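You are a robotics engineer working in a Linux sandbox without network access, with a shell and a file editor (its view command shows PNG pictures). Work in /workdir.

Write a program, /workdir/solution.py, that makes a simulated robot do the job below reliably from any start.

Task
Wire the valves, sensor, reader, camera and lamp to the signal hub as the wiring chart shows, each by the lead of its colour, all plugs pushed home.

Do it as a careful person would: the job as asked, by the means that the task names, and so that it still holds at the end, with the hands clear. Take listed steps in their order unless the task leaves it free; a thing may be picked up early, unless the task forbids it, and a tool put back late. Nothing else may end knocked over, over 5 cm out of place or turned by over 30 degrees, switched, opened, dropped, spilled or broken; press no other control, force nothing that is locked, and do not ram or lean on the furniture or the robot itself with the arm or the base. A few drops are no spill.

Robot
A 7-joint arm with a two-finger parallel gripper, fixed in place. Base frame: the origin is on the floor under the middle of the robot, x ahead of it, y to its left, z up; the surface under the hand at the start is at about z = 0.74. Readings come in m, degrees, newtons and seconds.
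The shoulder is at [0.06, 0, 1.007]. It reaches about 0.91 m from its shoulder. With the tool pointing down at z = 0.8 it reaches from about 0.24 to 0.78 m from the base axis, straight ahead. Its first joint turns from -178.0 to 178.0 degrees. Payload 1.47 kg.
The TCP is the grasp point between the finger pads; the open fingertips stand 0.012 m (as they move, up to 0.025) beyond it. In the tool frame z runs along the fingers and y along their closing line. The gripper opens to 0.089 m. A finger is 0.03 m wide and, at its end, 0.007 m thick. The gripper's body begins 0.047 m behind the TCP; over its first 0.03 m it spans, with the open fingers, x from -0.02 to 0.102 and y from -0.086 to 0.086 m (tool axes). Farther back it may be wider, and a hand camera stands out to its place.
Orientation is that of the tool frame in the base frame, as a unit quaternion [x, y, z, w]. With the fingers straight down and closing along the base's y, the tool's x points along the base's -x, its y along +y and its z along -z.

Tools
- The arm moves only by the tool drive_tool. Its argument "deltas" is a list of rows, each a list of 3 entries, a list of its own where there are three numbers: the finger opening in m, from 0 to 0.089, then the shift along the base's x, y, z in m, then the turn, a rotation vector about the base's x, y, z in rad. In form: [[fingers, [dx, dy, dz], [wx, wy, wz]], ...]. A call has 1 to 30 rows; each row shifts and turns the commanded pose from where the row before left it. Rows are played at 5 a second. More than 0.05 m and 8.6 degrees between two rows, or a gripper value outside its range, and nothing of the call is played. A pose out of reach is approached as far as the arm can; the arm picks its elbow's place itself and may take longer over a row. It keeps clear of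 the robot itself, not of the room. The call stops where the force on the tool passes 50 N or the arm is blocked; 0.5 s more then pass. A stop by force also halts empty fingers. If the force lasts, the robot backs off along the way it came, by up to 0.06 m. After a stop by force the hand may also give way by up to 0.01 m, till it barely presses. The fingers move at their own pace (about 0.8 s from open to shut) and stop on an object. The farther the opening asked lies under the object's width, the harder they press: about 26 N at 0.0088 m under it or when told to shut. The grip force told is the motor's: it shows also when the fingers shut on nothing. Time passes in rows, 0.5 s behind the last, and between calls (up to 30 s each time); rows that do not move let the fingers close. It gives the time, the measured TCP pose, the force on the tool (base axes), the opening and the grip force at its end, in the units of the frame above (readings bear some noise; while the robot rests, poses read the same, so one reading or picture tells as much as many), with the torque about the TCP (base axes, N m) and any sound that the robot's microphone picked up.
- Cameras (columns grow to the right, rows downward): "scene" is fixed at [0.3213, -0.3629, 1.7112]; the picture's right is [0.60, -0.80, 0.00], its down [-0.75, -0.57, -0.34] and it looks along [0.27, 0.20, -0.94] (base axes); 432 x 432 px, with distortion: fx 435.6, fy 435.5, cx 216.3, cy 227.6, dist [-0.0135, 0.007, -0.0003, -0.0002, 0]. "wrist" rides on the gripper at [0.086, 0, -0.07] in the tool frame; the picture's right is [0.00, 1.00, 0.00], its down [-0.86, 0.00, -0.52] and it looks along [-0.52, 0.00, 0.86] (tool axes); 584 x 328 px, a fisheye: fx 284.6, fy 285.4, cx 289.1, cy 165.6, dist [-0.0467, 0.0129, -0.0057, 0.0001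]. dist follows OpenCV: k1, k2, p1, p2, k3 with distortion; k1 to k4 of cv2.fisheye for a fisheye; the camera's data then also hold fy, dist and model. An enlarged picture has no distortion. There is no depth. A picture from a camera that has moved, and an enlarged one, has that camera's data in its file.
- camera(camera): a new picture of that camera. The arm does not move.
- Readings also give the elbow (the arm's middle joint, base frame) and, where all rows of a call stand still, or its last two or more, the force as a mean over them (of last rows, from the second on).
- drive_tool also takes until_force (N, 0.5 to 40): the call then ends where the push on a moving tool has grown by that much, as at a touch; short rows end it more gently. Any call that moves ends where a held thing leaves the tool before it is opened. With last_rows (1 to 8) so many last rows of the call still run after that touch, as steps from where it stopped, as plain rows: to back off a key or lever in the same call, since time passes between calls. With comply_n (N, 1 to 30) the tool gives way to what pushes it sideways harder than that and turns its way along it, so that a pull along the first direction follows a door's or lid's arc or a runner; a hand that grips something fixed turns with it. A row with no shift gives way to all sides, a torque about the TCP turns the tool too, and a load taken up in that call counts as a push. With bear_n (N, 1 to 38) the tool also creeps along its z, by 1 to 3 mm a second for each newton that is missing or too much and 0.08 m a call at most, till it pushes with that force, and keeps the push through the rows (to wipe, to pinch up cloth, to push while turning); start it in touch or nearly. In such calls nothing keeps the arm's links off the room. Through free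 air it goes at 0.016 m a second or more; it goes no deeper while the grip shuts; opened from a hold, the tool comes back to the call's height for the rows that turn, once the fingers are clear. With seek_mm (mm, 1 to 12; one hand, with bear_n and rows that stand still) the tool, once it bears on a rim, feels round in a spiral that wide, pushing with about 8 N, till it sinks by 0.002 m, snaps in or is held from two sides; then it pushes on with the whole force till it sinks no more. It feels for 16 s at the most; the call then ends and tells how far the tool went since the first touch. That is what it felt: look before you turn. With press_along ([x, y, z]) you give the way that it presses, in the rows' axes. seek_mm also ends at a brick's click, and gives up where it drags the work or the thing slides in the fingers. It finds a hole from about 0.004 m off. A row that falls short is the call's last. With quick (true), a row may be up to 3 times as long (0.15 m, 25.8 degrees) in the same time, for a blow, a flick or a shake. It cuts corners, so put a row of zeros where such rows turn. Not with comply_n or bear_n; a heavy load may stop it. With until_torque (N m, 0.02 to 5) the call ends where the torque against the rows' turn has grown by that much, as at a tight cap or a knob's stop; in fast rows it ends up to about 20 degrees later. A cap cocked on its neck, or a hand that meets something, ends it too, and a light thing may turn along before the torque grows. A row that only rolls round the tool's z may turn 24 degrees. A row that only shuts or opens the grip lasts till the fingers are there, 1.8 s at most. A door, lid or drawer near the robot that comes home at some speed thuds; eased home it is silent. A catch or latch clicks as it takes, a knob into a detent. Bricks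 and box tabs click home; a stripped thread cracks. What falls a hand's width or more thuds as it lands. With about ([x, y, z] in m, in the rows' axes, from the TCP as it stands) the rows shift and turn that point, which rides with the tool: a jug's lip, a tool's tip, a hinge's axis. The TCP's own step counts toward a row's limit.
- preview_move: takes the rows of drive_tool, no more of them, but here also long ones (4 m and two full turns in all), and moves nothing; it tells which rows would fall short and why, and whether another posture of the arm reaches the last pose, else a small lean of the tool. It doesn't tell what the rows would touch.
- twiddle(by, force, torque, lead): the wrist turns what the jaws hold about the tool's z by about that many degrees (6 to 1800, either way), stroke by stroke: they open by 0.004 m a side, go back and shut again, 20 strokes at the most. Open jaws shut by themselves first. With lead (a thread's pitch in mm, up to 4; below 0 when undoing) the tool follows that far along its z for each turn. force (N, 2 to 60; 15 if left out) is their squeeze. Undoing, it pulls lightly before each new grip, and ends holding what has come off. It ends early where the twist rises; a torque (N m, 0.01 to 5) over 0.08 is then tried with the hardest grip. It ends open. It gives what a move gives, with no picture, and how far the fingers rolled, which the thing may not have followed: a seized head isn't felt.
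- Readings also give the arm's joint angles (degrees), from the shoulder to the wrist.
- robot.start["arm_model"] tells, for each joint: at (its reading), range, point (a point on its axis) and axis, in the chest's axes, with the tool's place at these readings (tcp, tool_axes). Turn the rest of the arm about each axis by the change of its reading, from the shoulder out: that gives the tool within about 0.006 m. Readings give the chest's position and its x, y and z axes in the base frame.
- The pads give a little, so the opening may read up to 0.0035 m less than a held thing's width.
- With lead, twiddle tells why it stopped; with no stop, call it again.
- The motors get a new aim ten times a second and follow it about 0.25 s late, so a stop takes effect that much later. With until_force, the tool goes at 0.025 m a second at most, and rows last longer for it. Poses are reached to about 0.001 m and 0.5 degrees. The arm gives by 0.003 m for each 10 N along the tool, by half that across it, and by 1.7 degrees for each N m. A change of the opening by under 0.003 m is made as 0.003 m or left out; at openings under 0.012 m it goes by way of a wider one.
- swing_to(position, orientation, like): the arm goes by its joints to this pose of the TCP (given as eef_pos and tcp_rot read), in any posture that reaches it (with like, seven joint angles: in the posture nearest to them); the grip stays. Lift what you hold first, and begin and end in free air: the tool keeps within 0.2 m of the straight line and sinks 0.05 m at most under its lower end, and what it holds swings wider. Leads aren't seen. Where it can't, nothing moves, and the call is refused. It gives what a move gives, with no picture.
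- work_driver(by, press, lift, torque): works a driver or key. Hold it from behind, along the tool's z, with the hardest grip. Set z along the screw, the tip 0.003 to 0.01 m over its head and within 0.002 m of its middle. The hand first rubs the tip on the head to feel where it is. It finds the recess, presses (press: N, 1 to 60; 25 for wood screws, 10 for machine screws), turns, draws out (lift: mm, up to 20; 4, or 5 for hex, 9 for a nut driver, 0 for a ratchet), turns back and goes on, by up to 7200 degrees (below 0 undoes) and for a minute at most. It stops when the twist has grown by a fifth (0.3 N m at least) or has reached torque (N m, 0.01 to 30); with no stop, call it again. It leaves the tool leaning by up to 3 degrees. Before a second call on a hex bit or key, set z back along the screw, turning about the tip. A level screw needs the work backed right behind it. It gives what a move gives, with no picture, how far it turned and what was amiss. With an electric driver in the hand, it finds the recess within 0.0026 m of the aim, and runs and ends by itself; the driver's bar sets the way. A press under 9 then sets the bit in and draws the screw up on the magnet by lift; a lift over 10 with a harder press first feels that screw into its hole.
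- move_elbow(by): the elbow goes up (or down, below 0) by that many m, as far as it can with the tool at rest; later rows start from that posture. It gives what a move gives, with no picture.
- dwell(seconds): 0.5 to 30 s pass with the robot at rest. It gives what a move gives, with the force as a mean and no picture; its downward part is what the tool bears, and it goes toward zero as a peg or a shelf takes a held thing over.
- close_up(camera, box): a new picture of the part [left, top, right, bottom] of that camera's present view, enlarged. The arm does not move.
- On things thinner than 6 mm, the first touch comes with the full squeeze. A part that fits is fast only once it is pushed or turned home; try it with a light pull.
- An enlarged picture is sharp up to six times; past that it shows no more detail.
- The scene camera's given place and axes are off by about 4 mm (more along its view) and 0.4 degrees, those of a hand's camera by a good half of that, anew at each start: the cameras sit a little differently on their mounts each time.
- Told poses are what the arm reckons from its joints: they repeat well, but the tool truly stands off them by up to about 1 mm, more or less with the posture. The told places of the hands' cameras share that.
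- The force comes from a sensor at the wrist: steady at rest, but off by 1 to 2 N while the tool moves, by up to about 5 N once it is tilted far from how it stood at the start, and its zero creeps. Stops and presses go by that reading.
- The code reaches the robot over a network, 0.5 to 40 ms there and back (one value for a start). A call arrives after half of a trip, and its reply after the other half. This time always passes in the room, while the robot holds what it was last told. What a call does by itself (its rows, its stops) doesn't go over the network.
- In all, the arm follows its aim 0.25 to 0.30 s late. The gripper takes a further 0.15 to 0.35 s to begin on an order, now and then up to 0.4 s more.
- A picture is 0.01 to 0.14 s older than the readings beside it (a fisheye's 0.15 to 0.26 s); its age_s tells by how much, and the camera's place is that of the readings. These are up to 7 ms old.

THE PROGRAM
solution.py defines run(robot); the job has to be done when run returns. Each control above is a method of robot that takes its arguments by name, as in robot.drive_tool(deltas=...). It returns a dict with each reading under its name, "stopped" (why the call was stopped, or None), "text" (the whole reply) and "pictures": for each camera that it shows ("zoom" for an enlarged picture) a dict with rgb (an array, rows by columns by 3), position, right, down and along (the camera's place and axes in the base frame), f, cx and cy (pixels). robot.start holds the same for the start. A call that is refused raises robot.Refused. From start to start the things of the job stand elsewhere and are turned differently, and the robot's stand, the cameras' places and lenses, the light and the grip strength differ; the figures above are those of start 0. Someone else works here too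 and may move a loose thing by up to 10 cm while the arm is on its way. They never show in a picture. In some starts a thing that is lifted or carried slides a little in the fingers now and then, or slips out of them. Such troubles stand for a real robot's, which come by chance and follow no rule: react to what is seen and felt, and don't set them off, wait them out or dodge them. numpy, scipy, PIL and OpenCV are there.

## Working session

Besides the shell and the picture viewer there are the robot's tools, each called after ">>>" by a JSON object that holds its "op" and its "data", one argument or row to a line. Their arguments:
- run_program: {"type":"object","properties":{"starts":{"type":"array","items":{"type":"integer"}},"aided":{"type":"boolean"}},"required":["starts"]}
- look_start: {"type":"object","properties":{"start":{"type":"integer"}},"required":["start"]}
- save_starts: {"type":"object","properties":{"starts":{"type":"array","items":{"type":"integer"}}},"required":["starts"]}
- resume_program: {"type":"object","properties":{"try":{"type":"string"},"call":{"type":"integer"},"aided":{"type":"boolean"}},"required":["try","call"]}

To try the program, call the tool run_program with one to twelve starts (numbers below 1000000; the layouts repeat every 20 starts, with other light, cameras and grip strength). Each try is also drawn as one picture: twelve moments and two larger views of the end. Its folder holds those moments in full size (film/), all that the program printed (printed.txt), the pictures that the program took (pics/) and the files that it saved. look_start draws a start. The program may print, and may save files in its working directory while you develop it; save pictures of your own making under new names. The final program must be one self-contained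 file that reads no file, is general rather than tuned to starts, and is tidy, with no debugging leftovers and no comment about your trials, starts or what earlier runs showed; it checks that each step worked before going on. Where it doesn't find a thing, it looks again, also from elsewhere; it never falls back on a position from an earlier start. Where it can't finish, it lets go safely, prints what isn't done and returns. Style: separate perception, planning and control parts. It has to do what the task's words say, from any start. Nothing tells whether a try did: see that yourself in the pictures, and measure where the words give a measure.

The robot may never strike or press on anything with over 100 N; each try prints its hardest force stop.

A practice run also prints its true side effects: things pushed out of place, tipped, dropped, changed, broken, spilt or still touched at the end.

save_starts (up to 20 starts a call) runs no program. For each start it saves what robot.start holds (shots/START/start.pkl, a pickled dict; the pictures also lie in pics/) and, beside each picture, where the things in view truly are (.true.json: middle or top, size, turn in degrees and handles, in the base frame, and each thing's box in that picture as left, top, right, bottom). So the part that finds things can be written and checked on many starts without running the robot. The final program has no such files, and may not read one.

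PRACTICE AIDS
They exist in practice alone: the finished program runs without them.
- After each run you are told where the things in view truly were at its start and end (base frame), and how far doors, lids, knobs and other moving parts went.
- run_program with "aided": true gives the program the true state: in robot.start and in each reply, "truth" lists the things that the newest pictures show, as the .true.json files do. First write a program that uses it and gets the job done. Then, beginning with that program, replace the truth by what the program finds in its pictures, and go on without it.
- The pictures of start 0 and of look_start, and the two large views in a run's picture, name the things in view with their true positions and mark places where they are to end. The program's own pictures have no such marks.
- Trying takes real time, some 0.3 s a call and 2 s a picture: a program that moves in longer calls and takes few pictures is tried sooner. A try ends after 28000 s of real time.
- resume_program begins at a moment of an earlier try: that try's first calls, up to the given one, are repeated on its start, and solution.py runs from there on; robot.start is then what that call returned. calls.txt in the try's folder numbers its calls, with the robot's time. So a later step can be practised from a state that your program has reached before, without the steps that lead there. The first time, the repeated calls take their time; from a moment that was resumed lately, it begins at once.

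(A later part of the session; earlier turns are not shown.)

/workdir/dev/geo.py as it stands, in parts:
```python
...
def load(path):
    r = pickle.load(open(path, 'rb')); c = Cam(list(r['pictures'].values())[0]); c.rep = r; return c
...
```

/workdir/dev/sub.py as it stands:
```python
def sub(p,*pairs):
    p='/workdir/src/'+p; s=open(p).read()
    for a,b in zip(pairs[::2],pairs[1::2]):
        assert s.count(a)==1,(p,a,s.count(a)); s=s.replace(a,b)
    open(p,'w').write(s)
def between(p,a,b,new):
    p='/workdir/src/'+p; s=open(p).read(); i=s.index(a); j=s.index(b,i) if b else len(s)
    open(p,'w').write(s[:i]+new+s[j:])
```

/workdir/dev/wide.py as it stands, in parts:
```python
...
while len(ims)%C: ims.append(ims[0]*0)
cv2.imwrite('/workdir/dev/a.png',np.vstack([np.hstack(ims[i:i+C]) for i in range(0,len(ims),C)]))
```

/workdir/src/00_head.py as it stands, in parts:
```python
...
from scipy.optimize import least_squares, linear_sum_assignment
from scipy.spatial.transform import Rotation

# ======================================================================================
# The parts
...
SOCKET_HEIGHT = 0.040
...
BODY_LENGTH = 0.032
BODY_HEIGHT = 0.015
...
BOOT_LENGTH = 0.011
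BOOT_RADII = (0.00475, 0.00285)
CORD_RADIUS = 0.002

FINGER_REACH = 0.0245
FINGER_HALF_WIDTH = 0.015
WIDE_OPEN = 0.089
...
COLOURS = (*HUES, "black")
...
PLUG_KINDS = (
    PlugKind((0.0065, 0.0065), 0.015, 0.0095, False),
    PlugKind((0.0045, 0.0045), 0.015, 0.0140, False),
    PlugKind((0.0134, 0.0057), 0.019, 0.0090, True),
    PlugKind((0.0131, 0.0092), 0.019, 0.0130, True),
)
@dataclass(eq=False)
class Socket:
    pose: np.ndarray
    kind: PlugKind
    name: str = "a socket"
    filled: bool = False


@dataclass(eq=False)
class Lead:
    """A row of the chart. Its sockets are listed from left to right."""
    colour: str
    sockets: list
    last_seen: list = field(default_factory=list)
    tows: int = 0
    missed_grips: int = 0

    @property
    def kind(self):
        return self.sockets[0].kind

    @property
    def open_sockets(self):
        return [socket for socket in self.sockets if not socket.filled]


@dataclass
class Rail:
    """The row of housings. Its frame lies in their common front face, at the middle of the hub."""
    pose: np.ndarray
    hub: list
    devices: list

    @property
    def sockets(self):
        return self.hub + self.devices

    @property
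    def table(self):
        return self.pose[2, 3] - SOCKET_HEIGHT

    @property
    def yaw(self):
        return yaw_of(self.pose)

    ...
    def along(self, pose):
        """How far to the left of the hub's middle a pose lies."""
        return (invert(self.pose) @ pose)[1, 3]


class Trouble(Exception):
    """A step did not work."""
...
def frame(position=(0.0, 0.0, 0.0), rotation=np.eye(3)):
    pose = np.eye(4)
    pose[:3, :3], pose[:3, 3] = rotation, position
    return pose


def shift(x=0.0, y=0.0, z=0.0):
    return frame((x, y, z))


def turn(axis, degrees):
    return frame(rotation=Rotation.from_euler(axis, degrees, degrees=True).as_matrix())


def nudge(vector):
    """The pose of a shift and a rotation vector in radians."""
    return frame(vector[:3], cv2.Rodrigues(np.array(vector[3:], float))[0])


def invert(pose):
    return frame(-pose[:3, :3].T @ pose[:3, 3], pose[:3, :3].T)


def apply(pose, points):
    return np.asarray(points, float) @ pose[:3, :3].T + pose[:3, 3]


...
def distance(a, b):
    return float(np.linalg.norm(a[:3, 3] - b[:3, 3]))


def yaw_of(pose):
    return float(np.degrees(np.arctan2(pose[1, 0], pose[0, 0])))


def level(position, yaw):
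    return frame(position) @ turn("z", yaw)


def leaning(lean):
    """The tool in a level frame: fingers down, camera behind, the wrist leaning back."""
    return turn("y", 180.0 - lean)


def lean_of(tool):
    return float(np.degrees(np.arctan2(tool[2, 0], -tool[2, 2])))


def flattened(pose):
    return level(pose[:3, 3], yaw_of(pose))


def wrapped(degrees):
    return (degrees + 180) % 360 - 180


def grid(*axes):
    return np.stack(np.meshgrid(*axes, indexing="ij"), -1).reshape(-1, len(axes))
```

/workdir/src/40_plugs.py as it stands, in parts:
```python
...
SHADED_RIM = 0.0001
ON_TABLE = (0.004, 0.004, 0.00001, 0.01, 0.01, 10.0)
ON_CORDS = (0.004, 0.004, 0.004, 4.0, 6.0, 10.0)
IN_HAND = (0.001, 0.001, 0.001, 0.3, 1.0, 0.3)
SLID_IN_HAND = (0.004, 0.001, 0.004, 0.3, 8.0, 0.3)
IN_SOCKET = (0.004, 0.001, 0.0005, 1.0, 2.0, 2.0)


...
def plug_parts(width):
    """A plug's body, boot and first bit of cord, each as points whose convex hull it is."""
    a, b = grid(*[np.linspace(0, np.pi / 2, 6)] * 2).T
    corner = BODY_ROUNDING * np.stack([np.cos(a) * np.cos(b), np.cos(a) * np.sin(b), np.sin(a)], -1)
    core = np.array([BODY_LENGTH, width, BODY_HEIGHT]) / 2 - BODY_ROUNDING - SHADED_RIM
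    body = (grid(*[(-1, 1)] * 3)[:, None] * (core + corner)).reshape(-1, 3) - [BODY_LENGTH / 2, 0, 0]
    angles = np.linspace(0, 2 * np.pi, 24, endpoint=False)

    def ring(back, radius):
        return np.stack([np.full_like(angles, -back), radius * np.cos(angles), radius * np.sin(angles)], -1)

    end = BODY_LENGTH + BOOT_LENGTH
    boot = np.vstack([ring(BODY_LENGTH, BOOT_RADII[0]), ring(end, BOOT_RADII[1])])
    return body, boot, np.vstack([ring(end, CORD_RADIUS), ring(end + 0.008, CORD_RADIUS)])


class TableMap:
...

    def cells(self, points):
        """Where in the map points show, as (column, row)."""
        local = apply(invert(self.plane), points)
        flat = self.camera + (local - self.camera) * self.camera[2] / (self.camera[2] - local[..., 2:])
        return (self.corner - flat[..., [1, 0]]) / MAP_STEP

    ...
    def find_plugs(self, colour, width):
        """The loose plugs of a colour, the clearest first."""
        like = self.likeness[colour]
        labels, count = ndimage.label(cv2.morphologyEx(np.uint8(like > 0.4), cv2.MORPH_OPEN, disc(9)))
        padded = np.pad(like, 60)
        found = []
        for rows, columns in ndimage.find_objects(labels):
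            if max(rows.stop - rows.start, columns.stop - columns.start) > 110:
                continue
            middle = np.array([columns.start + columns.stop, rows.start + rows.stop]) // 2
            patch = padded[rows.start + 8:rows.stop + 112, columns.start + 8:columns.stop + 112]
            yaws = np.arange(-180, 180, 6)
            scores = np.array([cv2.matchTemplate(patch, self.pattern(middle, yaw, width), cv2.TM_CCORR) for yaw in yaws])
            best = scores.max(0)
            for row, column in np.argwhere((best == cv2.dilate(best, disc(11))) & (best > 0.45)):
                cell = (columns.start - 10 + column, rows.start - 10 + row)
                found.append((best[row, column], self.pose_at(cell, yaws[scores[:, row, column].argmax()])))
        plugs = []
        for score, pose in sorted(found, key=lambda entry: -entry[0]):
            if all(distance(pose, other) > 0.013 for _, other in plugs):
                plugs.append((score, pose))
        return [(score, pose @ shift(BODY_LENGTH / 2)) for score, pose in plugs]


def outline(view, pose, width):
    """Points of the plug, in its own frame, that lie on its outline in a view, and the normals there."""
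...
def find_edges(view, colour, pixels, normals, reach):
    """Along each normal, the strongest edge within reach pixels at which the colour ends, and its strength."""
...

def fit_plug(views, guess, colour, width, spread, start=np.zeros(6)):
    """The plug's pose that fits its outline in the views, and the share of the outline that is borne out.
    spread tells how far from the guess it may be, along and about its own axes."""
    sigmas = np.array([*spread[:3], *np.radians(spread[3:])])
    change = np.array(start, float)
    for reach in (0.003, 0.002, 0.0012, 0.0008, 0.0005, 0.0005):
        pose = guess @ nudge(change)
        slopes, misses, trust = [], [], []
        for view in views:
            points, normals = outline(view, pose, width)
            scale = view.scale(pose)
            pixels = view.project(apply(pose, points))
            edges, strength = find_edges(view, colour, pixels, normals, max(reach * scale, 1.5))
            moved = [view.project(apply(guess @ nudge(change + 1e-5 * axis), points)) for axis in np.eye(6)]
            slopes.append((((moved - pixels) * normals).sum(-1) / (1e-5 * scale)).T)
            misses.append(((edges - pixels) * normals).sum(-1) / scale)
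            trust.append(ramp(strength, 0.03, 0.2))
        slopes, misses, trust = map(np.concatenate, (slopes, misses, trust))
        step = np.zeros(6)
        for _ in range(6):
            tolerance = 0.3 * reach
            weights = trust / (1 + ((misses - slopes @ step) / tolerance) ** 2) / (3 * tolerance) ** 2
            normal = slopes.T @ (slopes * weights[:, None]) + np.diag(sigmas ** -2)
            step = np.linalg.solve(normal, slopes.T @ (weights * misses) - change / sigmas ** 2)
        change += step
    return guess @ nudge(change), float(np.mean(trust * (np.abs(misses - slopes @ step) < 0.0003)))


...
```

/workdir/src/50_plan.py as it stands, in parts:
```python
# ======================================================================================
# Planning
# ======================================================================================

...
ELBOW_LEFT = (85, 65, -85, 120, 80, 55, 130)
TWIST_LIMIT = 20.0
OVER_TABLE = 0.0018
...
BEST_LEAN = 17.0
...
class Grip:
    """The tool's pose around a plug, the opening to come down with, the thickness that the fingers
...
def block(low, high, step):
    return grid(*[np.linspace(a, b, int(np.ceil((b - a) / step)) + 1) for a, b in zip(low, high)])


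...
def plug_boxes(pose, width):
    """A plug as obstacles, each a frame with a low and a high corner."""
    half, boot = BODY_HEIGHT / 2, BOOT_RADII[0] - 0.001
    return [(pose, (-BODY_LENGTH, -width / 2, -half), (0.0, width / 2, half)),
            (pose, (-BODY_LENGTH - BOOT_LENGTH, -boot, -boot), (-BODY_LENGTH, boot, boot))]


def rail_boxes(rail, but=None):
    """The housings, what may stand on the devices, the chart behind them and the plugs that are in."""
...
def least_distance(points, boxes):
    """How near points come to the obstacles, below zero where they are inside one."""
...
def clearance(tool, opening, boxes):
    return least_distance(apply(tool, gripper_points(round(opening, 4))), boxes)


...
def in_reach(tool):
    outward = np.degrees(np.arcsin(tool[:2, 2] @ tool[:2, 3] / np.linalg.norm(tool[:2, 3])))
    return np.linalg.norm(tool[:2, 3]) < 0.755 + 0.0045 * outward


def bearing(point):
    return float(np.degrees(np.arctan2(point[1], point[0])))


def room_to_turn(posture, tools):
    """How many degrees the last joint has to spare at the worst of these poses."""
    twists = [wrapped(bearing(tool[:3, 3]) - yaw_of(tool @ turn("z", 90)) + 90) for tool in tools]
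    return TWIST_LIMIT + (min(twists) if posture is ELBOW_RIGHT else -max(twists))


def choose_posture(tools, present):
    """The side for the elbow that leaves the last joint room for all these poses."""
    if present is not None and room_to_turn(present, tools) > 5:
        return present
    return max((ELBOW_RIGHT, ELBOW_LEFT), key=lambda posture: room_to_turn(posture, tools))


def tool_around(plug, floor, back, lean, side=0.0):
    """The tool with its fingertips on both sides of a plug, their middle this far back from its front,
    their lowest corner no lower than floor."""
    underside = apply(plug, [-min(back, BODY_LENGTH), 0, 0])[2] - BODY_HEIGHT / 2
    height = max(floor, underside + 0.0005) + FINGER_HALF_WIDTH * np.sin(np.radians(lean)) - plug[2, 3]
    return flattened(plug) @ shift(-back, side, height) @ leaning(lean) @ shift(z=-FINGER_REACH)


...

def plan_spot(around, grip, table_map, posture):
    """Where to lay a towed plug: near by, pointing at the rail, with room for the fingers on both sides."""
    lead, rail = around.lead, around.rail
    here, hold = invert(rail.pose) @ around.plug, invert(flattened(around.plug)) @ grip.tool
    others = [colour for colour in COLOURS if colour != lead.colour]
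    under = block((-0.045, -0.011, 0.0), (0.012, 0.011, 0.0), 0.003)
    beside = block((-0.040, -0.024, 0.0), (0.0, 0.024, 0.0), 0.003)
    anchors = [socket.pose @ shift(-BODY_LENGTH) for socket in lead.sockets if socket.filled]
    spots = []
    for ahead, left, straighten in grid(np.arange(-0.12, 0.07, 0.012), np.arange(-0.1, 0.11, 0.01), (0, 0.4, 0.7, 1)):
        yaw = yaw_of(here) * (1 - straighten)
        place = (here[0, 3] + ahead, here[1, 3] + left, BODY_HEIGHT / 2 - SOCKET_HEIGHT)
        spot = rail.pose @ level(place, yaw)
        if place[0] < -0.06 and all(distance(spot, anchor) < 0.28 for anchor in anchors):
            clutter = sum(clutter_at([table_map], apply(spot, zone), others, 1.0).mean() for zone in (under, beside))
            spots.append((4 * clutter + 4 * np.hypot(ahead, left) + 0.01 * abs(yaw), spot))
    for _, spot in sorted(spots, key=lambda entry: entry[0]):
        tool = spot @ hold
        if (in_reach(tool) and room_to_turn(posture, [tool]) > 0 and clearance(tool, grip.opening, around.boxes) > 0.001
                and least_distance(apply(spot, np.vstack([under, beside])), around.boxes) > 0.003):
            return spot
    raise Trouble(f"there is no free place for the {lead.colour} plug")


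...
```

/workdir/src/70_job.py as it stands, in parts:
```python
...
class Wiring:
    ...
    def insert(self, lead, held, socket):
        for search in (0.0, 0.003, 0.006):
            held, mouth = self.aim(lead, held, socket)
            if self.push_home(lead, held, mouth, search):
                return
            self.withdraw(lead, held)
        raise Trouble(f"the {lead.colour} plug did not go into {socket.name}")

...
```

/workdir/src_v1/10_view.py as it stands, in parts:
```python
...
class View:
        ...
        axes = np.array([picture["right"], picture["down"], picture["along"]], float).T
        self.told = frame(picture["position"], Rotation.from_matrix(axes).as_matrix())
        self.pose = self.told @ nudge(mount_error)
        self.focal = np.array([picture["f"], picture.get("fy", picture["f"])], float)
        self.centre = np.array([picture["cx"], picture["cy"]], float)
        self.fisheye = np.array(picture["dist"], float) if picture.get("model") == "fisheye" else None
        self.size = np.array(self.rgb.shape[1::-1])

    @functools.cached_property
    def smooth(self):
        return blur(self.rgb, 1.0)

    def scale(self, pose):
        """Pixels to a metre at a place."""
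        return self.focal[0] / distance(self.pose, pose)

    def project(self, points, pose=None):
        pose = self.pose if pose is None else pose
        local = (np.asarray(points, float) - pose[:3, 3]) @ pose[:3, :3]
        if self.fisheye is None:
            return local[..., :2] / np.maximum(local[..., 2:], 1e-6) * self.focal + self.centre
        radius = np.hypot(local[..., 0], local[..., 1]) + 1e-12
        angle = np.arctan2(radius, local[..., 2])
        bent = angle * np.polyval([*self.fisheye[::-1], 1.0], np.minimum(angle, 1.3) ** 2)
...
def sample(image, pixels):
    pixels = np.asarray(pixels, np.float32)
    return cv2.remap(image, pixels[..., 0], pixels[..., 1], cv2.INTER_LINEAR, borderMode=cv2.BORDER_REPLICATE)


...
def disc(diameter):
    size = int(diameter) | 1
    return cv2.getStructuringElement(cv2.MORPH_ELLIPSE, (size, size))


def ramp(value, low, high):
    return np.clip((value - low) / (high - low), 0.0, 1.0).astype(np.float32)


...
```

```bash
cd /workdir; cp -r src src_v2; cd dev; python - <<'E'
from sub import *
# ---------------- head
sub('00_head.py','''BOOT_RADII = (0.00475, 0.00285)
CORD_RADIUS = 0.002
''','''BOOT_RADII = (0.00475, 0.00285)
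PLUG_LENGTH = BODY_LENGTH + BOOT_LENGTH
CORD_RADIUS = 0.002
CORD_LEG = 0.17
''','from scipy.spatial.transform import Rotation\n','from scipy.spatial.transform import Rotation\nfrom scipy.special import ndtr\n',
'''class Socket:
    pose: np.ndarray
    kind: PlugKind
    name: str = "a socket"
    filled: bool = False
''','''class Socket:
    """A socket, the gap that its plug showed when it had just gone home, and the trouble that it has given."""
    pose: np.ndarray
    kind: PlugKind
    name: str = "a socket"
    filled: bool = False
    home_gap: float = 0.0
    setbacks: int = 0
    tows: int = 0
''','''    last_seen: list = field(default_factory=list)
    tows: int = 0
    missed_grips: int = 0
''','''    last_seen: list = field(default_factory=list)
''','''        return [socket for socket in self.sockets if not socket.filled]
''','''        return [socket for socket in self.sockets if not socket.filled]

    def note(self, found):
        """Keep the loose plugs that were just seen, each in place of the nearest that was seen before."""
        def offset(old):
            return min((distance(old, new) for new in found), default=np.inf)

        others = sorted((old for old in self.last_seen if offset(old) > 0.02), key=offset, reverse=True)
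        self.last_seen = (found + others)[:len(self.open_sockets)]

    def forget(self, plug):
        self.last_seen = sorted(self.last_seen, key=lambda old: distance(old, plug))[1:]


@dataclass(eq=False)
class Step:
    """A loose plug and the socket that it is meant for."""
    lead: Lead
    plug: np.ndarray
    socket: Socket
''','''def level(position, yaw):''','''def bearing(point):
    return float(np.degrees(np.arctan2(point[1], point[0])))


def level(position, yaw):''','''    return float(np.degrees(np.arctan2(pose[1, 0], pose[0, 0])))
''','''    return bearing(pose[:, 0])
''','''def lean_of(tool):
    return float(np.degrees(np.arctan2(tool[2, 0], -tool[2, 2])))


''','')
# ---------------- plugs
sub('40_plugs.py','''ON_TABLE = (0.004, 0.004, 0.00001, 0.01, 0.01, 10.0)
ON_CORDS = (0.004, 0.004, 0.004, 4.0, 6.0, 10.0)
IN_HAND = (0.001, 0.001, 0.001, 0.3, 1.0, 0.3)
SLID_IN_HAND = (0.004, 0.001, 0.004, 0.3, 8.0, 0.3)
IN_SOCKET = (0.004, 0.001, 0.0005, 1.0, 2.0, 2.0)
''','''

def freedom(shifts, turns):
    """How far a plug may be from a guess, along and about its own axes, as the columns of a matrix."""
    return np.diag([*shifts, *np.radians(turns)])


ON_TABLE = freedom((0.004, 0.004, 0.0), (0.0, 0.0, 10.0))
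ON_CORDS = freedom((0.004, 0.004, 0.004), (4.0, 6.0, 10.0))
IN_SOCKET = freedom((0.004, 0.001, 0.0005), (1.0, 3.0, 3.0))
''','''    end = BODY_LENGTH + BOOT_LENGTH
    boot = np.vstack([ring(BODY_LENGTH, BOOT_RADII[0]), ring(end, BOOT_RADII[1])])
    return body, boot, np.vstack([ring(end, CORD_RADIUS), ring(end + 0.008, CORD_RADIUS)])
''','''    boot = np.vstack([ring(BODY_LENGTH, BOOT_RADII[0]), ring(PLUG_LENGTH, BOOT_RADII[1])])
    return body, boot, np.vstack([ring(PLUG_LENGTH, CORD_RADIUS), ring(PLUG_LENGTH + 0.008, CORD_RADIUS)])
''','''    def cells(self, points):''','''    @functools.cached_property
    def cords(self):
        """The likenesses, but with black only in thin lines, which shadows do not make."""
        grey = self.rgb.mean(-1)
        thin = ramp(grey / (cv2.morphologyEx(grey, cv2.MORPH_CLOSE, disc(9)) + 1), 0.72, 0.55)
        return {**self.likeness, "black": cv2.morphologyEx(thin * self.likeness["black"], cv2.MORPH_OPEN, disc(3))}

    def cells(self, points):''','''        """The loose plugs of a colour, the clearest first."""
        like = self.likeness[colour]
''','''        """The loose plugs of a colour as (score, pose), the clearest first. Other cords may lie over them."""
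        crossing = cv2.dilate(np.max([self.cords[other] for other in COLOURS if other != colour], axis=0), disc(3))
        like = self.likeness[colour]
        like = np.maximum(like, crossing * cv2.morphologyEx(like, cv2.MORPH_CLOSE, disc(9)))
''','labels, count = ndimage.label(cv2.morphologyEx(np.uint8(like > 0.4)','labels, _ = ndimage.label(cv2.morphologyEx(np.uint8(like > 0.4)')
between('40_plugs.py','def fit_plug(',None,'''def fit_plug(views, guess, lead, leeway, start=np.zeros(6)):
    """The plug's pose that fits its outline in the views, and the share of the outline that is borne out.
    leeway is a freedom; start is where in it the search begins."""
    change = np.array(start, float)
    for reach in (0.003, 0.002, 0.0012, 0.0008, 0.0005, 0.0005):
        pose = guess @ nudge(leeway @ change)
        slopes, misses, trust = [], [], []
        for view in views:
            points, normals = outline(view, pose, lead.kind.width)
            scale = view.scale(pose)
            pixels = view.project(apply(pose, points))
            edges, strength = find_edges(view, lead.colour, pixels, normals, max(reach * scale, 1.5))
            moved = [view.project(apply(guess @ nudge(leeway @ (change + 0.01 * axis)), points)) for axis in np.eye(6)]
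            slopes.append((((moved - pixels) * normals).sum(-1) / (0.01 * scale)).T)
            misses.append(((edges - pixels) * normals).sum(-1) / scale)
            trust.append(ramp(strength, 0.03, 0.2))
        slopes, misses, trust = map(np.concatenate, (slopes, misses, trust))
        step = np.zeros(6)
        for _ in range(6):
            tolerance = 0.3 * reach
            weights = trust / (1 + ((misses - slopes @ step) / tolerance) ** 2) / (3 * tolerance) ** 2
            normal = slopes.T @ (slopes * weights[:, None]) + np.eye(6)
            step = np.linalg.solve(normal, slopes.T @ (weights * misses) - change)
        change += step
    return guess @ nudge(leeway @ change), float(np.mean(trust * (np.abs(misses - slopes @ step) < 0.0003)))


def best_fit(fits):
    """The fit that is borne out best; the first is the likeliest, and is given up only for a clearly better one."""
    best = max(fits, key=lambda fit: fit[1])
    return best if best[1] > 1.15 * fits[0][1] else fits[0]


def fit_lying_plug(views, guess, lead, table):
    """fit_plug for a loose plug: flat on the table, unless the views agree that it lies on something.
    The guess is flat and comes from the first view."""
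    plug, share = fit_plug(views, guess, lead, ON_CORDS)
    if share < 0.5:
        ray = views[0].pose[:3, 3] - guess[:3, 3]
        raised = [frame(ray * rise / ray[2]) @ guess for rise in (0.005, 0.010, 0.016, 0.024, 0.032, 0.040)]
        plug, share = best_fit([(plug, share), *(fit_plug(views, pose, lead, ON_CORDS) for pose in raised)])
    ends = apply(plug, [(0.0, 0.0, 0.0), (-BODY_LENGTH, 0.0, 0.0)])[:, 2] - BODY_HEIGHT / 2 - table
    if ends.max() > 0.0032:
        return plug, share
    return fit_plug(views[-1:], level((*plug[:2, 3], table + BODY_HEIGHT / 2), yaw_of(plug)), lead, ON_TABLE)


def fit_held_plug(view, guess, lead, touched):
    """fit_plug for a plug that may have slid or tipped between the fingers. One picture hardly tells how far
    away it is, so that stays as guessed; after its tip has touched a housing, its place lengthwise stays instead."""
    sight = invert(guess)[:3] @ view.pose[:, 3] + [BODY_LENGTH / 2, 0.0, 0.0]
    slant = 0.0 if touched else np.degrees(np.arctan2(sight[2], -sight[0]))
    leeway = freedom((0.0006, 0.001, 0.003), (0.3, 4.0, 0.3))
    leeway[:3] = turn("y", slant)[:3, :3] @ leeway[:3]
    leeway[2, 4] = -0.02 * leeway[4, 4]
    starts = [(0, 0, slip, 0, tip, 0) for slip, tip in itertools.product((0, -1, 1, -2, 2), (0, -3, 3))]
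    return best_fit([fit_plug([view], guess, lead, leeway, start) for start in starts])


def fit_seated_plug(views, mouth, lead):
    """fit_plug for a plug in a socket, which may stand out of it."""
    fits = [fit_plug(views, mouth, lead, IN_SOCKET, (-out, 0, 0, 0, 0, 0)) for out in (0.0, 0.75, 1.5, 2.25)]
    return max(fits, key=lambda fit: fit[1])


def clutter_at(maps, points, colours, unseen=0.0):
    """How surely something lies or hangs at each point: all maps that show it must show the same colour."""
    readings = []
    for table_map in maps:
        cells = table_map.cells(points)[None]
        likeness = np.array([sample(table_map.cords[colour], cells)[0] for colour in colours])
        readings.append(np.where(sample(table_map.seen, cells)[0] > 0.99, likeness, np.nan))
    return np.nan_to_num(np.fmin.reduce(readings), nan=unseen).max(0)


''')
E
cd /workdir; git --version 2>/dev/null; cat > src/55_order.py <<'E'
# ======================================================================================
# Planning: the order of the plugs
# ======================================================================================

LIKELY_COVERED = 0.25


def bend_between(seated, other):
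    """Where the middle of a cord lies, seen from above, when its plugs have two poses: it makes a V."""
    first, second = (apply(pose, (-PLUG_LENGTH, 0.0, 0.0))[:2] for pose in (seated, other))
    span = np.linalg.norm(second - first) + 1e-6
    away = (second - first)[::-1] * [-1, 1] / span
    away *= -np.sign(away @ seated[:2, 0])
    return (first + second) / 2 + away * np.sqrt(max(CORD_LEG ** 2 - span ** 2 / 4, 0.0))


def hanging_cord(seated, drift):
    """Points along a plug in a socket and its cord, which drifts aside at an angle, and how unsure each is."""
    t = np.linspace(0, 1, 30)[:, None]
    cord = 2 * t * (1 - t) * [-0.05, 0.0, 0.0] + t ** 2 * apply(turn("z", drift), (-CORD_LEG, 0.0, 0.0))
    points = np.vstack([np.outer(np.linspace(0, -PLUG_LENGTH, 8), [1, 0, 0]), cord - [PLUG_LENGTH, 0, 0]])
    return apply(seated, points), 0.002 + 0.08 * np.append(np.zeros(8), np.linalg.norm(cord, axis=1))


def cord_from(socket, lead, loose=None):
    """The cord that hangs from a socket while the lead's other plug lies loose at a pose, or else is in too."""
    other = next(end.pose for end in lead.sockets if end is not socket) if loose is None else loose
    bend = apply(invert(socket.pose @ shift(-PLUG_LENGTH)), (*bend_between(socket.pose, other), 0.0))
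    limit = 90 if loose is None else 18
    return hanging_cord(socket.pose, np.clip(bearing(-bend), -limit, limit))


def present_cords(leads):
    """The cord that hangs from each filled socket, by lead and socket."""
    return {(lead, socket): cord_from(socket, lead, next(iter(lead.last_seen), None))
            for lead in leads for socket in lead.sockets if socket.filled}


def cover(cords, plug, width):
    """How likely cords are to be in the way of the fingers at a plug, or to be lifted with it."""
    chances = [0.0]
    for points, spread in cords:
        x, y, _ = apply(invert(flattened(plug)), points).T
        beside = ndtr(-np.maximum(np.abs(x + 0.025) - 0.021, np.abs(y) - width / 2 - 0.012) / spread)
        behind = ndtr((0.008 - np.abs(y)) / spread) * ramp(x, -0.12, -0.06) * (x < 0)
        chances.append(np.max(beside + 0.25 * behind))
    return float(max(chances))


def awkwardness(plug, socket):
    """How near the last joint comes to its stop on the way from a plug to a socket, from 0 to 1."""
    tools = [flattened(plug) @ leaning(BEST_LEAN), socket.pose @ leaning(BEST_LEAN)]
    return float(ramp(room_to_turn(choose_posture(tools, None), tools), 12.0, -8.0))


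class Plan:
    """The steps that are left, in the order in which the fewest cords come to hang over loose plugs.
    A lead's left plug belongs to its left socket."""

    def __init__(self, leads, rail, hand_place):
        steps = [Step(lead, plug, socket) for lead in leads for plug, socket in
                 zip(sorted(lead.last_seen, key=lambda plug: -rail.along(plug)), lead.open_sockets)]
        self.mates = {a: b for a, b in itertools.permutations(steps, 2) if a.lead is b.lead}
        self.cords, self.harm, self.rest = map(functools.cache, (self.cords, self.harm, self.rest))
        everything = frozenset(steps)
        options = [(0.05 * distance(step.plug, hand_place) + 0.3 * step.socket.setbacks, *self.starting(step, everything))
                   for step in steps]
        self.steps = min(options, key=lambda option: option[0] + option[1], default=(0, 0, ()))[2]

    def is_first(self, step, left):
        return self.mates.get(step) in left

    def cords(self, step, first):
        """The lead's cords after a step, which may be the first or the second for that lead."""
        if first:
            return [cord_from(step.socket, step.lead, self.mates[step].plug)]
        return [cord_from(socket, step.lead) for socket in step.lead.sockets]

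    def lying(self, step, first):
        """How a plug lies at its turn: a lead's second plug swings round when the first is carried off."""
        if first or step not in self.mates:
            return step.plug
        middle = apply(step.plug, (-BODY_LENGTH / 2, 0.0, 0.0))
        bend = bend_between(self.mates[step].socket.pose, step.plug)
        swing = wrapped(bearing(middle[:2] - bend) - yaw_of(step.plug))
        return level(middle, yaw_of(step.plug) + 0.75 * swing) @ shift(BODY_LENGTH / 2)

    def harm(self, step, first, other, other_first):
        """How likely a step is to cover another step's plug, and what that and a hemmed in socket cost."""
        cords, width = self.cords(step, first), other.lead.kind.width
        chance = cover(cords, self.lying(other, other_first), width)
        cost = min(chance, LIKELY_COVERED) + 0.1 * chance
        if other.lead is step.lead:
            return chance, cost + 0.6 * awkwardness(self.lying(other, other_first), other.socket)
        return chance, cost + 0.08 * cover(cords, other.socket.pose @ shift(-0.03), width)

    def harms(self, step, left):
        return {other: self.harm(step, self.is_first(step, left), other, self.is_first(other, left)) for other in left}

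    def starting(self, step, steps):
        """The cost and the order of the best way to do some steps that begins with one of them."""
        left = steps - {step}
        cost, order = self.rest(left)
        return sum(cost for _, cost in self.harms(step, left).values()) + 0.98 * cost, (step, *order)

    def rest(self, steps):
        return min((self.starting(step, steps) for step in steps), key=lambda option: option[0], default=(0.0, ()))

    def threatened(self):
        """The step whose plug has to be moved aside before the first is done, or None."""
        chances = {other: chance - 0.3 * other.socket.tows - 0.1 * other.socket.setbacks
                   for other, (chance, _) in self.harms(self.steps[0], frozenset(self.steps[1:])).items()}
        worst = max(chances, key=chances.get, default=None)
        return worst if worst and chances[worst] > LIKELY_COVERED else None

    def cords_before(self, step):
        """The cords that the steps ahead of a step will have hung."""
        return [cord for i, earlier in enumerate(self.steps[:self.steps.index(step)])
                for cord in self.cords(earlier, self.is_first(earlier, self.steps[i + 1:]))]


def plan_spot(step, grip, cords, boxes, table_map, posture):
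    """Where to lay a plug down: near by, with room for the fingers on both sides and no cords over it.
    Its own cord is stiff, so it will point away from that cord's middle."""
    lead, rail = step.lead, table_map.rail
    hold, bend = invert(flattened(step.plug)) @ grip.tool, apply(step.plug, (-PLUG_LENGTH - CORD_LEG, 0.0, 0.0))
    others = [colour for colour in COLOURS if colour != lead.colour]
    under = block((-0.045, -0.011, 0.0), (0.012, 0.011, 0.0), 0.003)
    beside = block((-0.040, -0.024, 0.0), (0.0, 0.024, 0.0), 0.003)
    anchors = [socket.pose for socket in lead.sockets if socket.filled and socket is not step.socket]
    spots = []
    for ahead, left in grid(np.arange(-0.15, -0.035, 0.01), rail.along(step.plug) + np.arange(-0.12, 0.121, 0.005)):
        place = apply(rail.pose, (ahead, left, BODY_HEIGHT / 2 - SOCKET_HEIGHT))
        spot = level(place, bearing(place - bend))
        if all(distance(spot, anchor) < 0.3 for anchor in anchors):
            clutter = sum(clutter_at([table_map], apply(spot, zone), others, 0.3).mean() for zone in (under, beside))
            risk = 2 * cover(cords, spot, lead.kind.width + 0.008) + awkwardness(spot, step.socket)
            spots.append((4 * clutter + risk + 3 * distance(spot, step.plug) + (distance(spot, step.plug) < 0.015), spot))
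    for _, spot in sorted(spots, key=lambda entry: entry[0]):
        tool = spot @ hold
        if (in_reach(tool) and room_to_turn(posture, [tool]) > 0 and clearance(tool, grip.opening, boxes) > 0.001
                and least_distance(apply(spot, np.vstack([under, beside])), boxes) > 0.005):
            return spot
    raise Trouble(f"there is no free place for the {lead.colour} plug")


E
python - <<'E'
import sys; sys.path.insert(0,'/workdir/dev')
from sub import *
s=open('/workdir/src/50_plan.py').read()
open('/workdir/src/50_plan.py','w').write(s[:s.index('def plan_spot(')])
sub('50_plan.py','''def bearing(point):
    return float(np.degrees(np.arctan2(point[1], point[0])))


''','','TWIST_LIMIT = 20.0','TWIST_LIMIT = 27.0','# Planning\n','# Planning: postures and grips\n','(pose, (-BODY_LENGTH - BOOT_LENGTH, -boot','(pose, (-PLUG_LENGTH, -boot')
E
cat > dev/sim.py <<'E'
from lib import *
KIND=dict(red=0,blue=0,green=0,yellow=1,black=2,purple=3)
SOCK=dict(red=(.297,.06),blue=(.253,.10),yellow=(.178,.02),black=(-.02,-.17),purple=(-.10,-.238),green=(-.06,-.306))
class Map:
    def __init__(s,rail,leads): s.rail=rail; s.leads=leads
def clutter_at(maps,points,colours,unseen=0):
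    out=np.zeros(len(points))
    for l in maps[0].leads:
        if l.colour in colours:
            for p in l.last_seen:
                x,y,_=apply(invert(p),points).T; out=np.maximum(out,((x<0)&(x>-.2)&(abs(y)<np.where(x>-.032,.009,.002))))
    return out
L=pickle.load(open('layouts.pkl','rb')); tot=0
for k,(hub,plugs) in L.items():
    if len(sys.argv)>1 and k%2!=int(sys.argv[1]): continue
    leads=[]
    for c,ps in plugs.items():
        so=[Socket(level((.709,hub+o,.78),0),PLUG_KINDS[KIND[c]],'H' if abs(o)<.11 else 'D') for o in SOCK[c]]; leads.append(Lead(c,so,[level((*p[:2,3],.7475),yaw_of(p)) for p in ps]))
    ss=[s for l in leads for s in l.sockets]; rail=Rail(level((.709,hub,.78),0),[s for s in ss if s.name=='H'],[s for s in ss if s.name=='D'])
    nm=lambda s:dict(red='r',blue='b',yellow='y',black='k',purple='p',green='g')[s.lead.colour]+s.socket.name
    hand=level((.6,hub+.2,.9),0); out=''; t=time.time(); risk=0
    while any(l.open_sockets for l in leads):
        plan=Plan(leads,rail,hand); st=plan.steps[0]; v=plan.threatened()
        if v:
            boxes=rail_boxes(rail)+[b for s in plan.steps if s is not v for b in plug_boxes(s.plug,s.lead.kind.width)]
            g=Grip(tool_around(v.plug,.742,.02,14),.027,.015,0); cords=plan.cords_before(v)+list(present_cords(leads).values())
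            spot=plan_spot(v,g,cords,boxes,Map(rail,leads),choose_posture([g.tool],None)); v.socket.tows+=1; tot+=1
            d=(spot[:2,3]-v.plug[:2,3])*1e3; out+=f' TOW({nm(v)} {d[0]:.0f},{d[1]:.0f})'; v.lead.forget(v.plug); v.lead.note([spot]); continue
        c=cover(present_cords(leads).values(),st.plug,st.lead.kind.width); a=awkwardness(st.plug,st.socket); risk+=c
        out+=' '+nm(st)+(f'[{c:.2f}]' if c>.12 else '')+(f'<{a:.1f}>' if a>.3 else '')
        st.socket.filled=True; st.lead.last_seen=[plan.lying(plan.mates[st],False)] if st in plan.mates else []; hand=st.socket.pose
    print(k,f'r{risk:.1f}',out)
print('tows',tot,time.time()-t)
E
cd dev; python sim.py 0 > /tmp/a & python sim.py 1 > /tmp/b; wait; cat /tmp/a /tmp/b | sort -n
```

```text
0 r0.2  bD rD pD pH kD kH yD rH yH bH gH gDTraceback (most recent call last):
  File "/workdir/dev/sim.py", line 27, in <module>
    spot=plan_spot(v,g,cords,boxes,Map(rail,leads),choose_posture([g.tool],None)); v.socket.tows+=1; tot+=1
  File "<string>", line 1092, in plan_spot
  File "<string>", line 1092, in <genexpr>
  File "<string>", line 759, in clutter_at
AttributeError: 'Map' object has no attribute 'cells'
Traceback (most recent call last):
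  File "/workdir/dev/sim.py", line 27, in <module>
    spot=plan_spot(v,g,cords,boxes,Map(rail,leads),choose_posture([g.tool],None)); v.socket.tows+=1; tot+=1
  File "<string>", line 1092, in plan_spot
  File "<string>", line 1092, in <genexpr>
  File "<string>", line 759, in clutter_at
AttributeError: 'Map' object has no attribute 'cells'
```

```bash
cd /workdir/dev; sed -i 's/^L=pickle.load/import lib; lib.clutter_at=clutter_at\nL=pickle.load/' sim.py; python sim.py 0 > /tmp/a & python sim.py 1 > /tmp/b; wait; cat /tmp/a /tmp/b | sort -n
```

```text
0 r0.2  bD rD pD pH kD kH yD rH yH bH gH gD
tows 18 3.611583709716797
tows 21 4.550225734710693
1 r0.1  gD TOW(gH -18,-50) pD kD pH kH yH rH yD bH TOW(rD -35,90) bD rD gH
2 r0.4  rD bD kH TOW(pH 41,35) kD pH yH gH pD[0.28] gD TOW(yD -67,-45) rH yD bH
3 r0.1  TOW(gH -66,-75) pD pH kD kH yH TOW(bH -6,-15) bD rD TOW(yD -67,-30) rH bH yD gH gD<0.6>
4 r0.1  TOW(pD -48,-45) kD pH kH yH gH pD gD TOW(rD 19,50) yD rH bH bD rD
5 r0.3  TOW(bH -8,-55) bD rD yD rH[0.13] bH yH gD TOW(gH 52,-110) pD kD pH kH gH
6 r0.3  bD rD yD TOW(rH 53,-60) bH[0.20] rH yH kH TOW(pH -64,-55) kD gH pD pH gD
7 r0.3  TOW(bH 27,-10) bD rD yD rH[0.17] yH kH bH TOW(pH -71,-45) kD pH gH pD gD
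8 r0.7  TOW(pD -109,70) kD gD gH pD[0.25] pH[0.14] kH yH rH TOW(rD 61,-15) yD[0.16] bH bD rD[0.16]
9 r0.1  TOW(kD -75,55) gH pD pH kD gD kH yH TOW(yD 22,25) rH TOW(rD -52,35) yD bH rD bD
10 r0.2  TOW(gH 20,-15) pD pH kD kH yH gH gD TOW(rD 16,30) TOW(rH 21,5) yD rH bH bD rD[0.16]
11 r0.1  kH gD gH pD pH kD yH TOW(rD -3,50) yD rH bH bD rD
12 r0.3  gD pD TOW(kD -51,25) gH pH kD kH TOW(bH -0,-20) bD rD yD rH bH yH
13 r0.1  rD bD TOW(gH 31,-120) pD pH kD kH yH TOW(yD -70,-50) rH yD bH gH gD<0.4>
14 r0.1  yH rH gD TOW(gH -17,-45) pD kD pH kH TOW(rD 28,45) yD bH rD bD gH
15 r0.0  gD TOW(gH 30,-120) pD pH kD gH kH yH TOW(rD -1,50) yD rH bH rD bD
16 r0.1  kH yH pH gD pD kD gH TOW(rD 7,35) TOW(rH -31,75) yD rH bH rD bD
17 r0.5  pD TOW(kD -30,15) pH kD kH yH gH gD TOW(rD 18,25) yD rH[0.22] bH bD rD[0.28]
18 r0.4  TOW(kD 49,5) pH gD pD kD gH[0.19] kH yH rH yD bH bD rD[0.22]
19 r0.4  bD rD TOW(rH 13,75) yD yH bH rH[0.13] TOW(pD 23,-35) kD pH gD gH pD[0.20] kH
```

```bash
cd /workdir/dev; python - <<'E'
from sub import *
between('55_order.py','class Plan:','    def is_first','''def steps_of(leads, rail):
    """What is left to do. A lead's left plug belongs to its left socket."""
    return [Step(lead, plug, socket) for lead in leads for plug, socket in
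            zip(sorted(lead.last_seen, key=lambda plug: -rail.along(plug)), lead.open_sockets)]


class Plan:
    """Steps in the order in which the fewest cords come to hang over loose plugs, and the cost of that order."""

    def __init__(self, steps, hand_place):
        self.mates = {a: b for a, b in itertools.permutations(steps, 2) if a.lead is b.lead}
        self.cords, self.harm, self.rest = map(functools.cache, (self.cords, self.harm, self.rest))

        def urge(option):
            cost, (first, *_) = option
            return cost + 0.05 * distance(first.plug, hand_place) + 0.3 * first.socket.setbacks

        self.cost, self.steps = min((self.starting(step, frozenset(steps)) for step in steps), key=urge, default=(0.0, ()))

''')
between('55_order.py','    def cords_before',None,'''    def next_cords(self):
        return self.cords(self.steps[0], self.steps[0] in self.mates)


def plan_spot(step, others, grip, cords, boxes, table_map, posture):
    """Where to lay a step's plug down: near by, with room for the fingers on both sides, out of the way
    of some cords, and so that the other steps cover it least. It will point away from its own cord's middle."""
    lead, rail = step.lead, table_map.rail
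    hold, bend = invert(flattened(step.plug)) @ grip.tool, apply(step.plug, (-PLUG_LENGTH - CORD_LEG, 0.0, 0.0))
    foreign = [colour for colour in COLOURS if colour != lead.colour]
    under = block((-0.045, -0.011, 0.0), (0.012, 0.011, 0.0), 0.003)
    beside = block((-0.040, -0.024, 0.0), (0.0, 0.024, 0.0), 0.003)
    mate = next((other.plug for other in others if other.lead is lead),
                next(socket.pose for socket in lead.sockets if socket is not step.socket))
    side = 1 if step.socket is lead.sockets[0] else -1

    def cost_of(spot):
        clutter = sum(clutter_at([table_map], apply(spot, zone), foreign, 0.3).mean() for zone in (under, beside))
        move = (invert(step.plug) @ spot)[:2, 3]
        crossed = side * (rail.along(spot) - rail.along(mate)) < 0
        return (4 * clutter + 2 * cover(cords, spot, lead.kind.width + 0.008) + awkwardness(spot, step.socket) + crossed
                + 3 * np.linalg.norm(move) + 3 * max(-move[0], 0.0) + (np.linalg.norm(move) < 0.015))

    def feasible(spot):
        tool = spot @ hold
        return (distance(spot, mate) < 0.3 and in_reach(tool) and room_to_turn(posture, [tool]) > 0
                and clearance(tool, grip.opening, boxes) > 0.001
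                and least_distance(apply(spot, np.vstack([under, beside])), boxes) > 0.005)

    places = grid(np.arange(-0.04, -0.17, -0.02), rail.along(step.plug) + np.arange(-0.12, 0.121, 0.008),
                  [BODY_HEIGHT / 2 - SOCKET_HEIGHT])
    spots = sorted((level(place, bearing(place - bend)) for place in apply(rail.pose, places)), key=cost_of)
    best = list(itertools.islice(filter(feasible, spots), 14))
    if not best:
        raise Trouble(f"there is no free place for the {lead.colour} plug")
    return min(best, key=lambda spot: cost_of(spot) + 3 * Plan([Step(lead, spot, step.socket), *others], spot).cost)


''')
s=open('sim.py').read()
s=s.replace("Plan(leads,rail,hand)","Plan(steps_of(leads,rail),hand)").replace("plan.cords_before(v)","plan.next_cords()").replace("plan_spot(v,g,","plan_spot(v,[s for s in plan.steps if s is not v],g,")
open('sim.py','w').write(s)
E
python sim.py 0 > /tmp/a & python sim.py 1 > /tmp/b; wait; cat /tmp/a /tmp/b | sort -n
```

```text
0 r0.2  bD rD pD pH kD kH yD rH yH bH gH gD
tows 18 7.848172426223755
tows 21 6.045156955718994
1 r0.2  gD TOW(gH -8,-56) pD kD pH kH yH rH yD bH TOW(rD -45,104) bD rD gH
2 r0.4  rD bD kH TOW(pH 41,48) kD pH yH gH pD[0.28] gD TOW(yD 3,64) rH yD bH
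3 r0.1  TOW(gH -96,-48) pD pH kD kH yH gH gD TOW(bH -6,-16) bD rD TOW(yD -77,-24) rH bH yD
4 r0.2  TOW(pD -68,-48) kD pH kH yH gH pD gD TOW(rD 19,48) yD rH bH bD rD
5 r0.9  TOW(bH -8,-56) bD rD yD rH[0.13] bH yH gD TOW(gH 62,112) pD TOW(gH 0,-64) kD pH kH gH[0.59]
6 r0.6  bD rD yD TOW(rH 63,-56) bH[0.20] rH yH kH TOW(pH -74,-48) kD pH pD[0.35] gH gD
7 r0.3  TOW(bH 27,-16) bD rD yD rH[0.17] bH yH kH TOW(pH -81,-48) kD pH gH pD gD
8 r0.4  TOW(pD -79,-88) kD pH kH yH gH pD<0.4> gD rH TOW(rD 61,-16) yD[0.16] bH bD rD[0.17]
9 r0.2  TOW(kD 25,-120) gH pD pH kD gD kH yH TOW(yD 52,72) rH bH rD yD bD
10 r0.1  TOW(gH 40,-24) pD pH kD kH yH gH gD TOW(rD 16,32) TOW(rH -39,72) yD rH bH bD rD
11 r0.1  kH gD gH pD pH kD yH TOW(rD -3,48) yD rH bH bD rD
12 r0.3  gD pD TOW(kD -51,24) gH pH kD kH TOW(bH -0,-16) bD rD yD rH yH bH
13 r0.2  rD bD TOW(gH 31,96) pD pH gD gH kD kH yH TOW(yD -0,64) rH yD bH
14 r0.1  yH rH gD TOW(gH 13,-48) pD kD pH kH gH TOW(rD 28,48) yD bH rD bD
15 r0.3  gD TOW(gH 40,-32) pD pH kD gH[0.23] kH yH TOW(rD 19,56) yD rH bH rD bD
16 r0.1  kH yH pH gD pD kD gH TOW(rD 17,40) TOW(rH -21,72) yD rH bH rD bD
17 r0.3  pD TOW(kD -10,16) pH kD kH yH gH gD TOW(rD 18,32) yD rH[0.22] bH bD rD
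18 r0.4  TOW(kD 49,0) pH gD pD kD gH[0.19] kH yH rH yD bH bD rD[0.22]
19 r0.6  bD rD TOW(rH 13,-8) yD bH[0.35] rH yH TOW(pD 23,-40) kD pH gD gH pD kH
```

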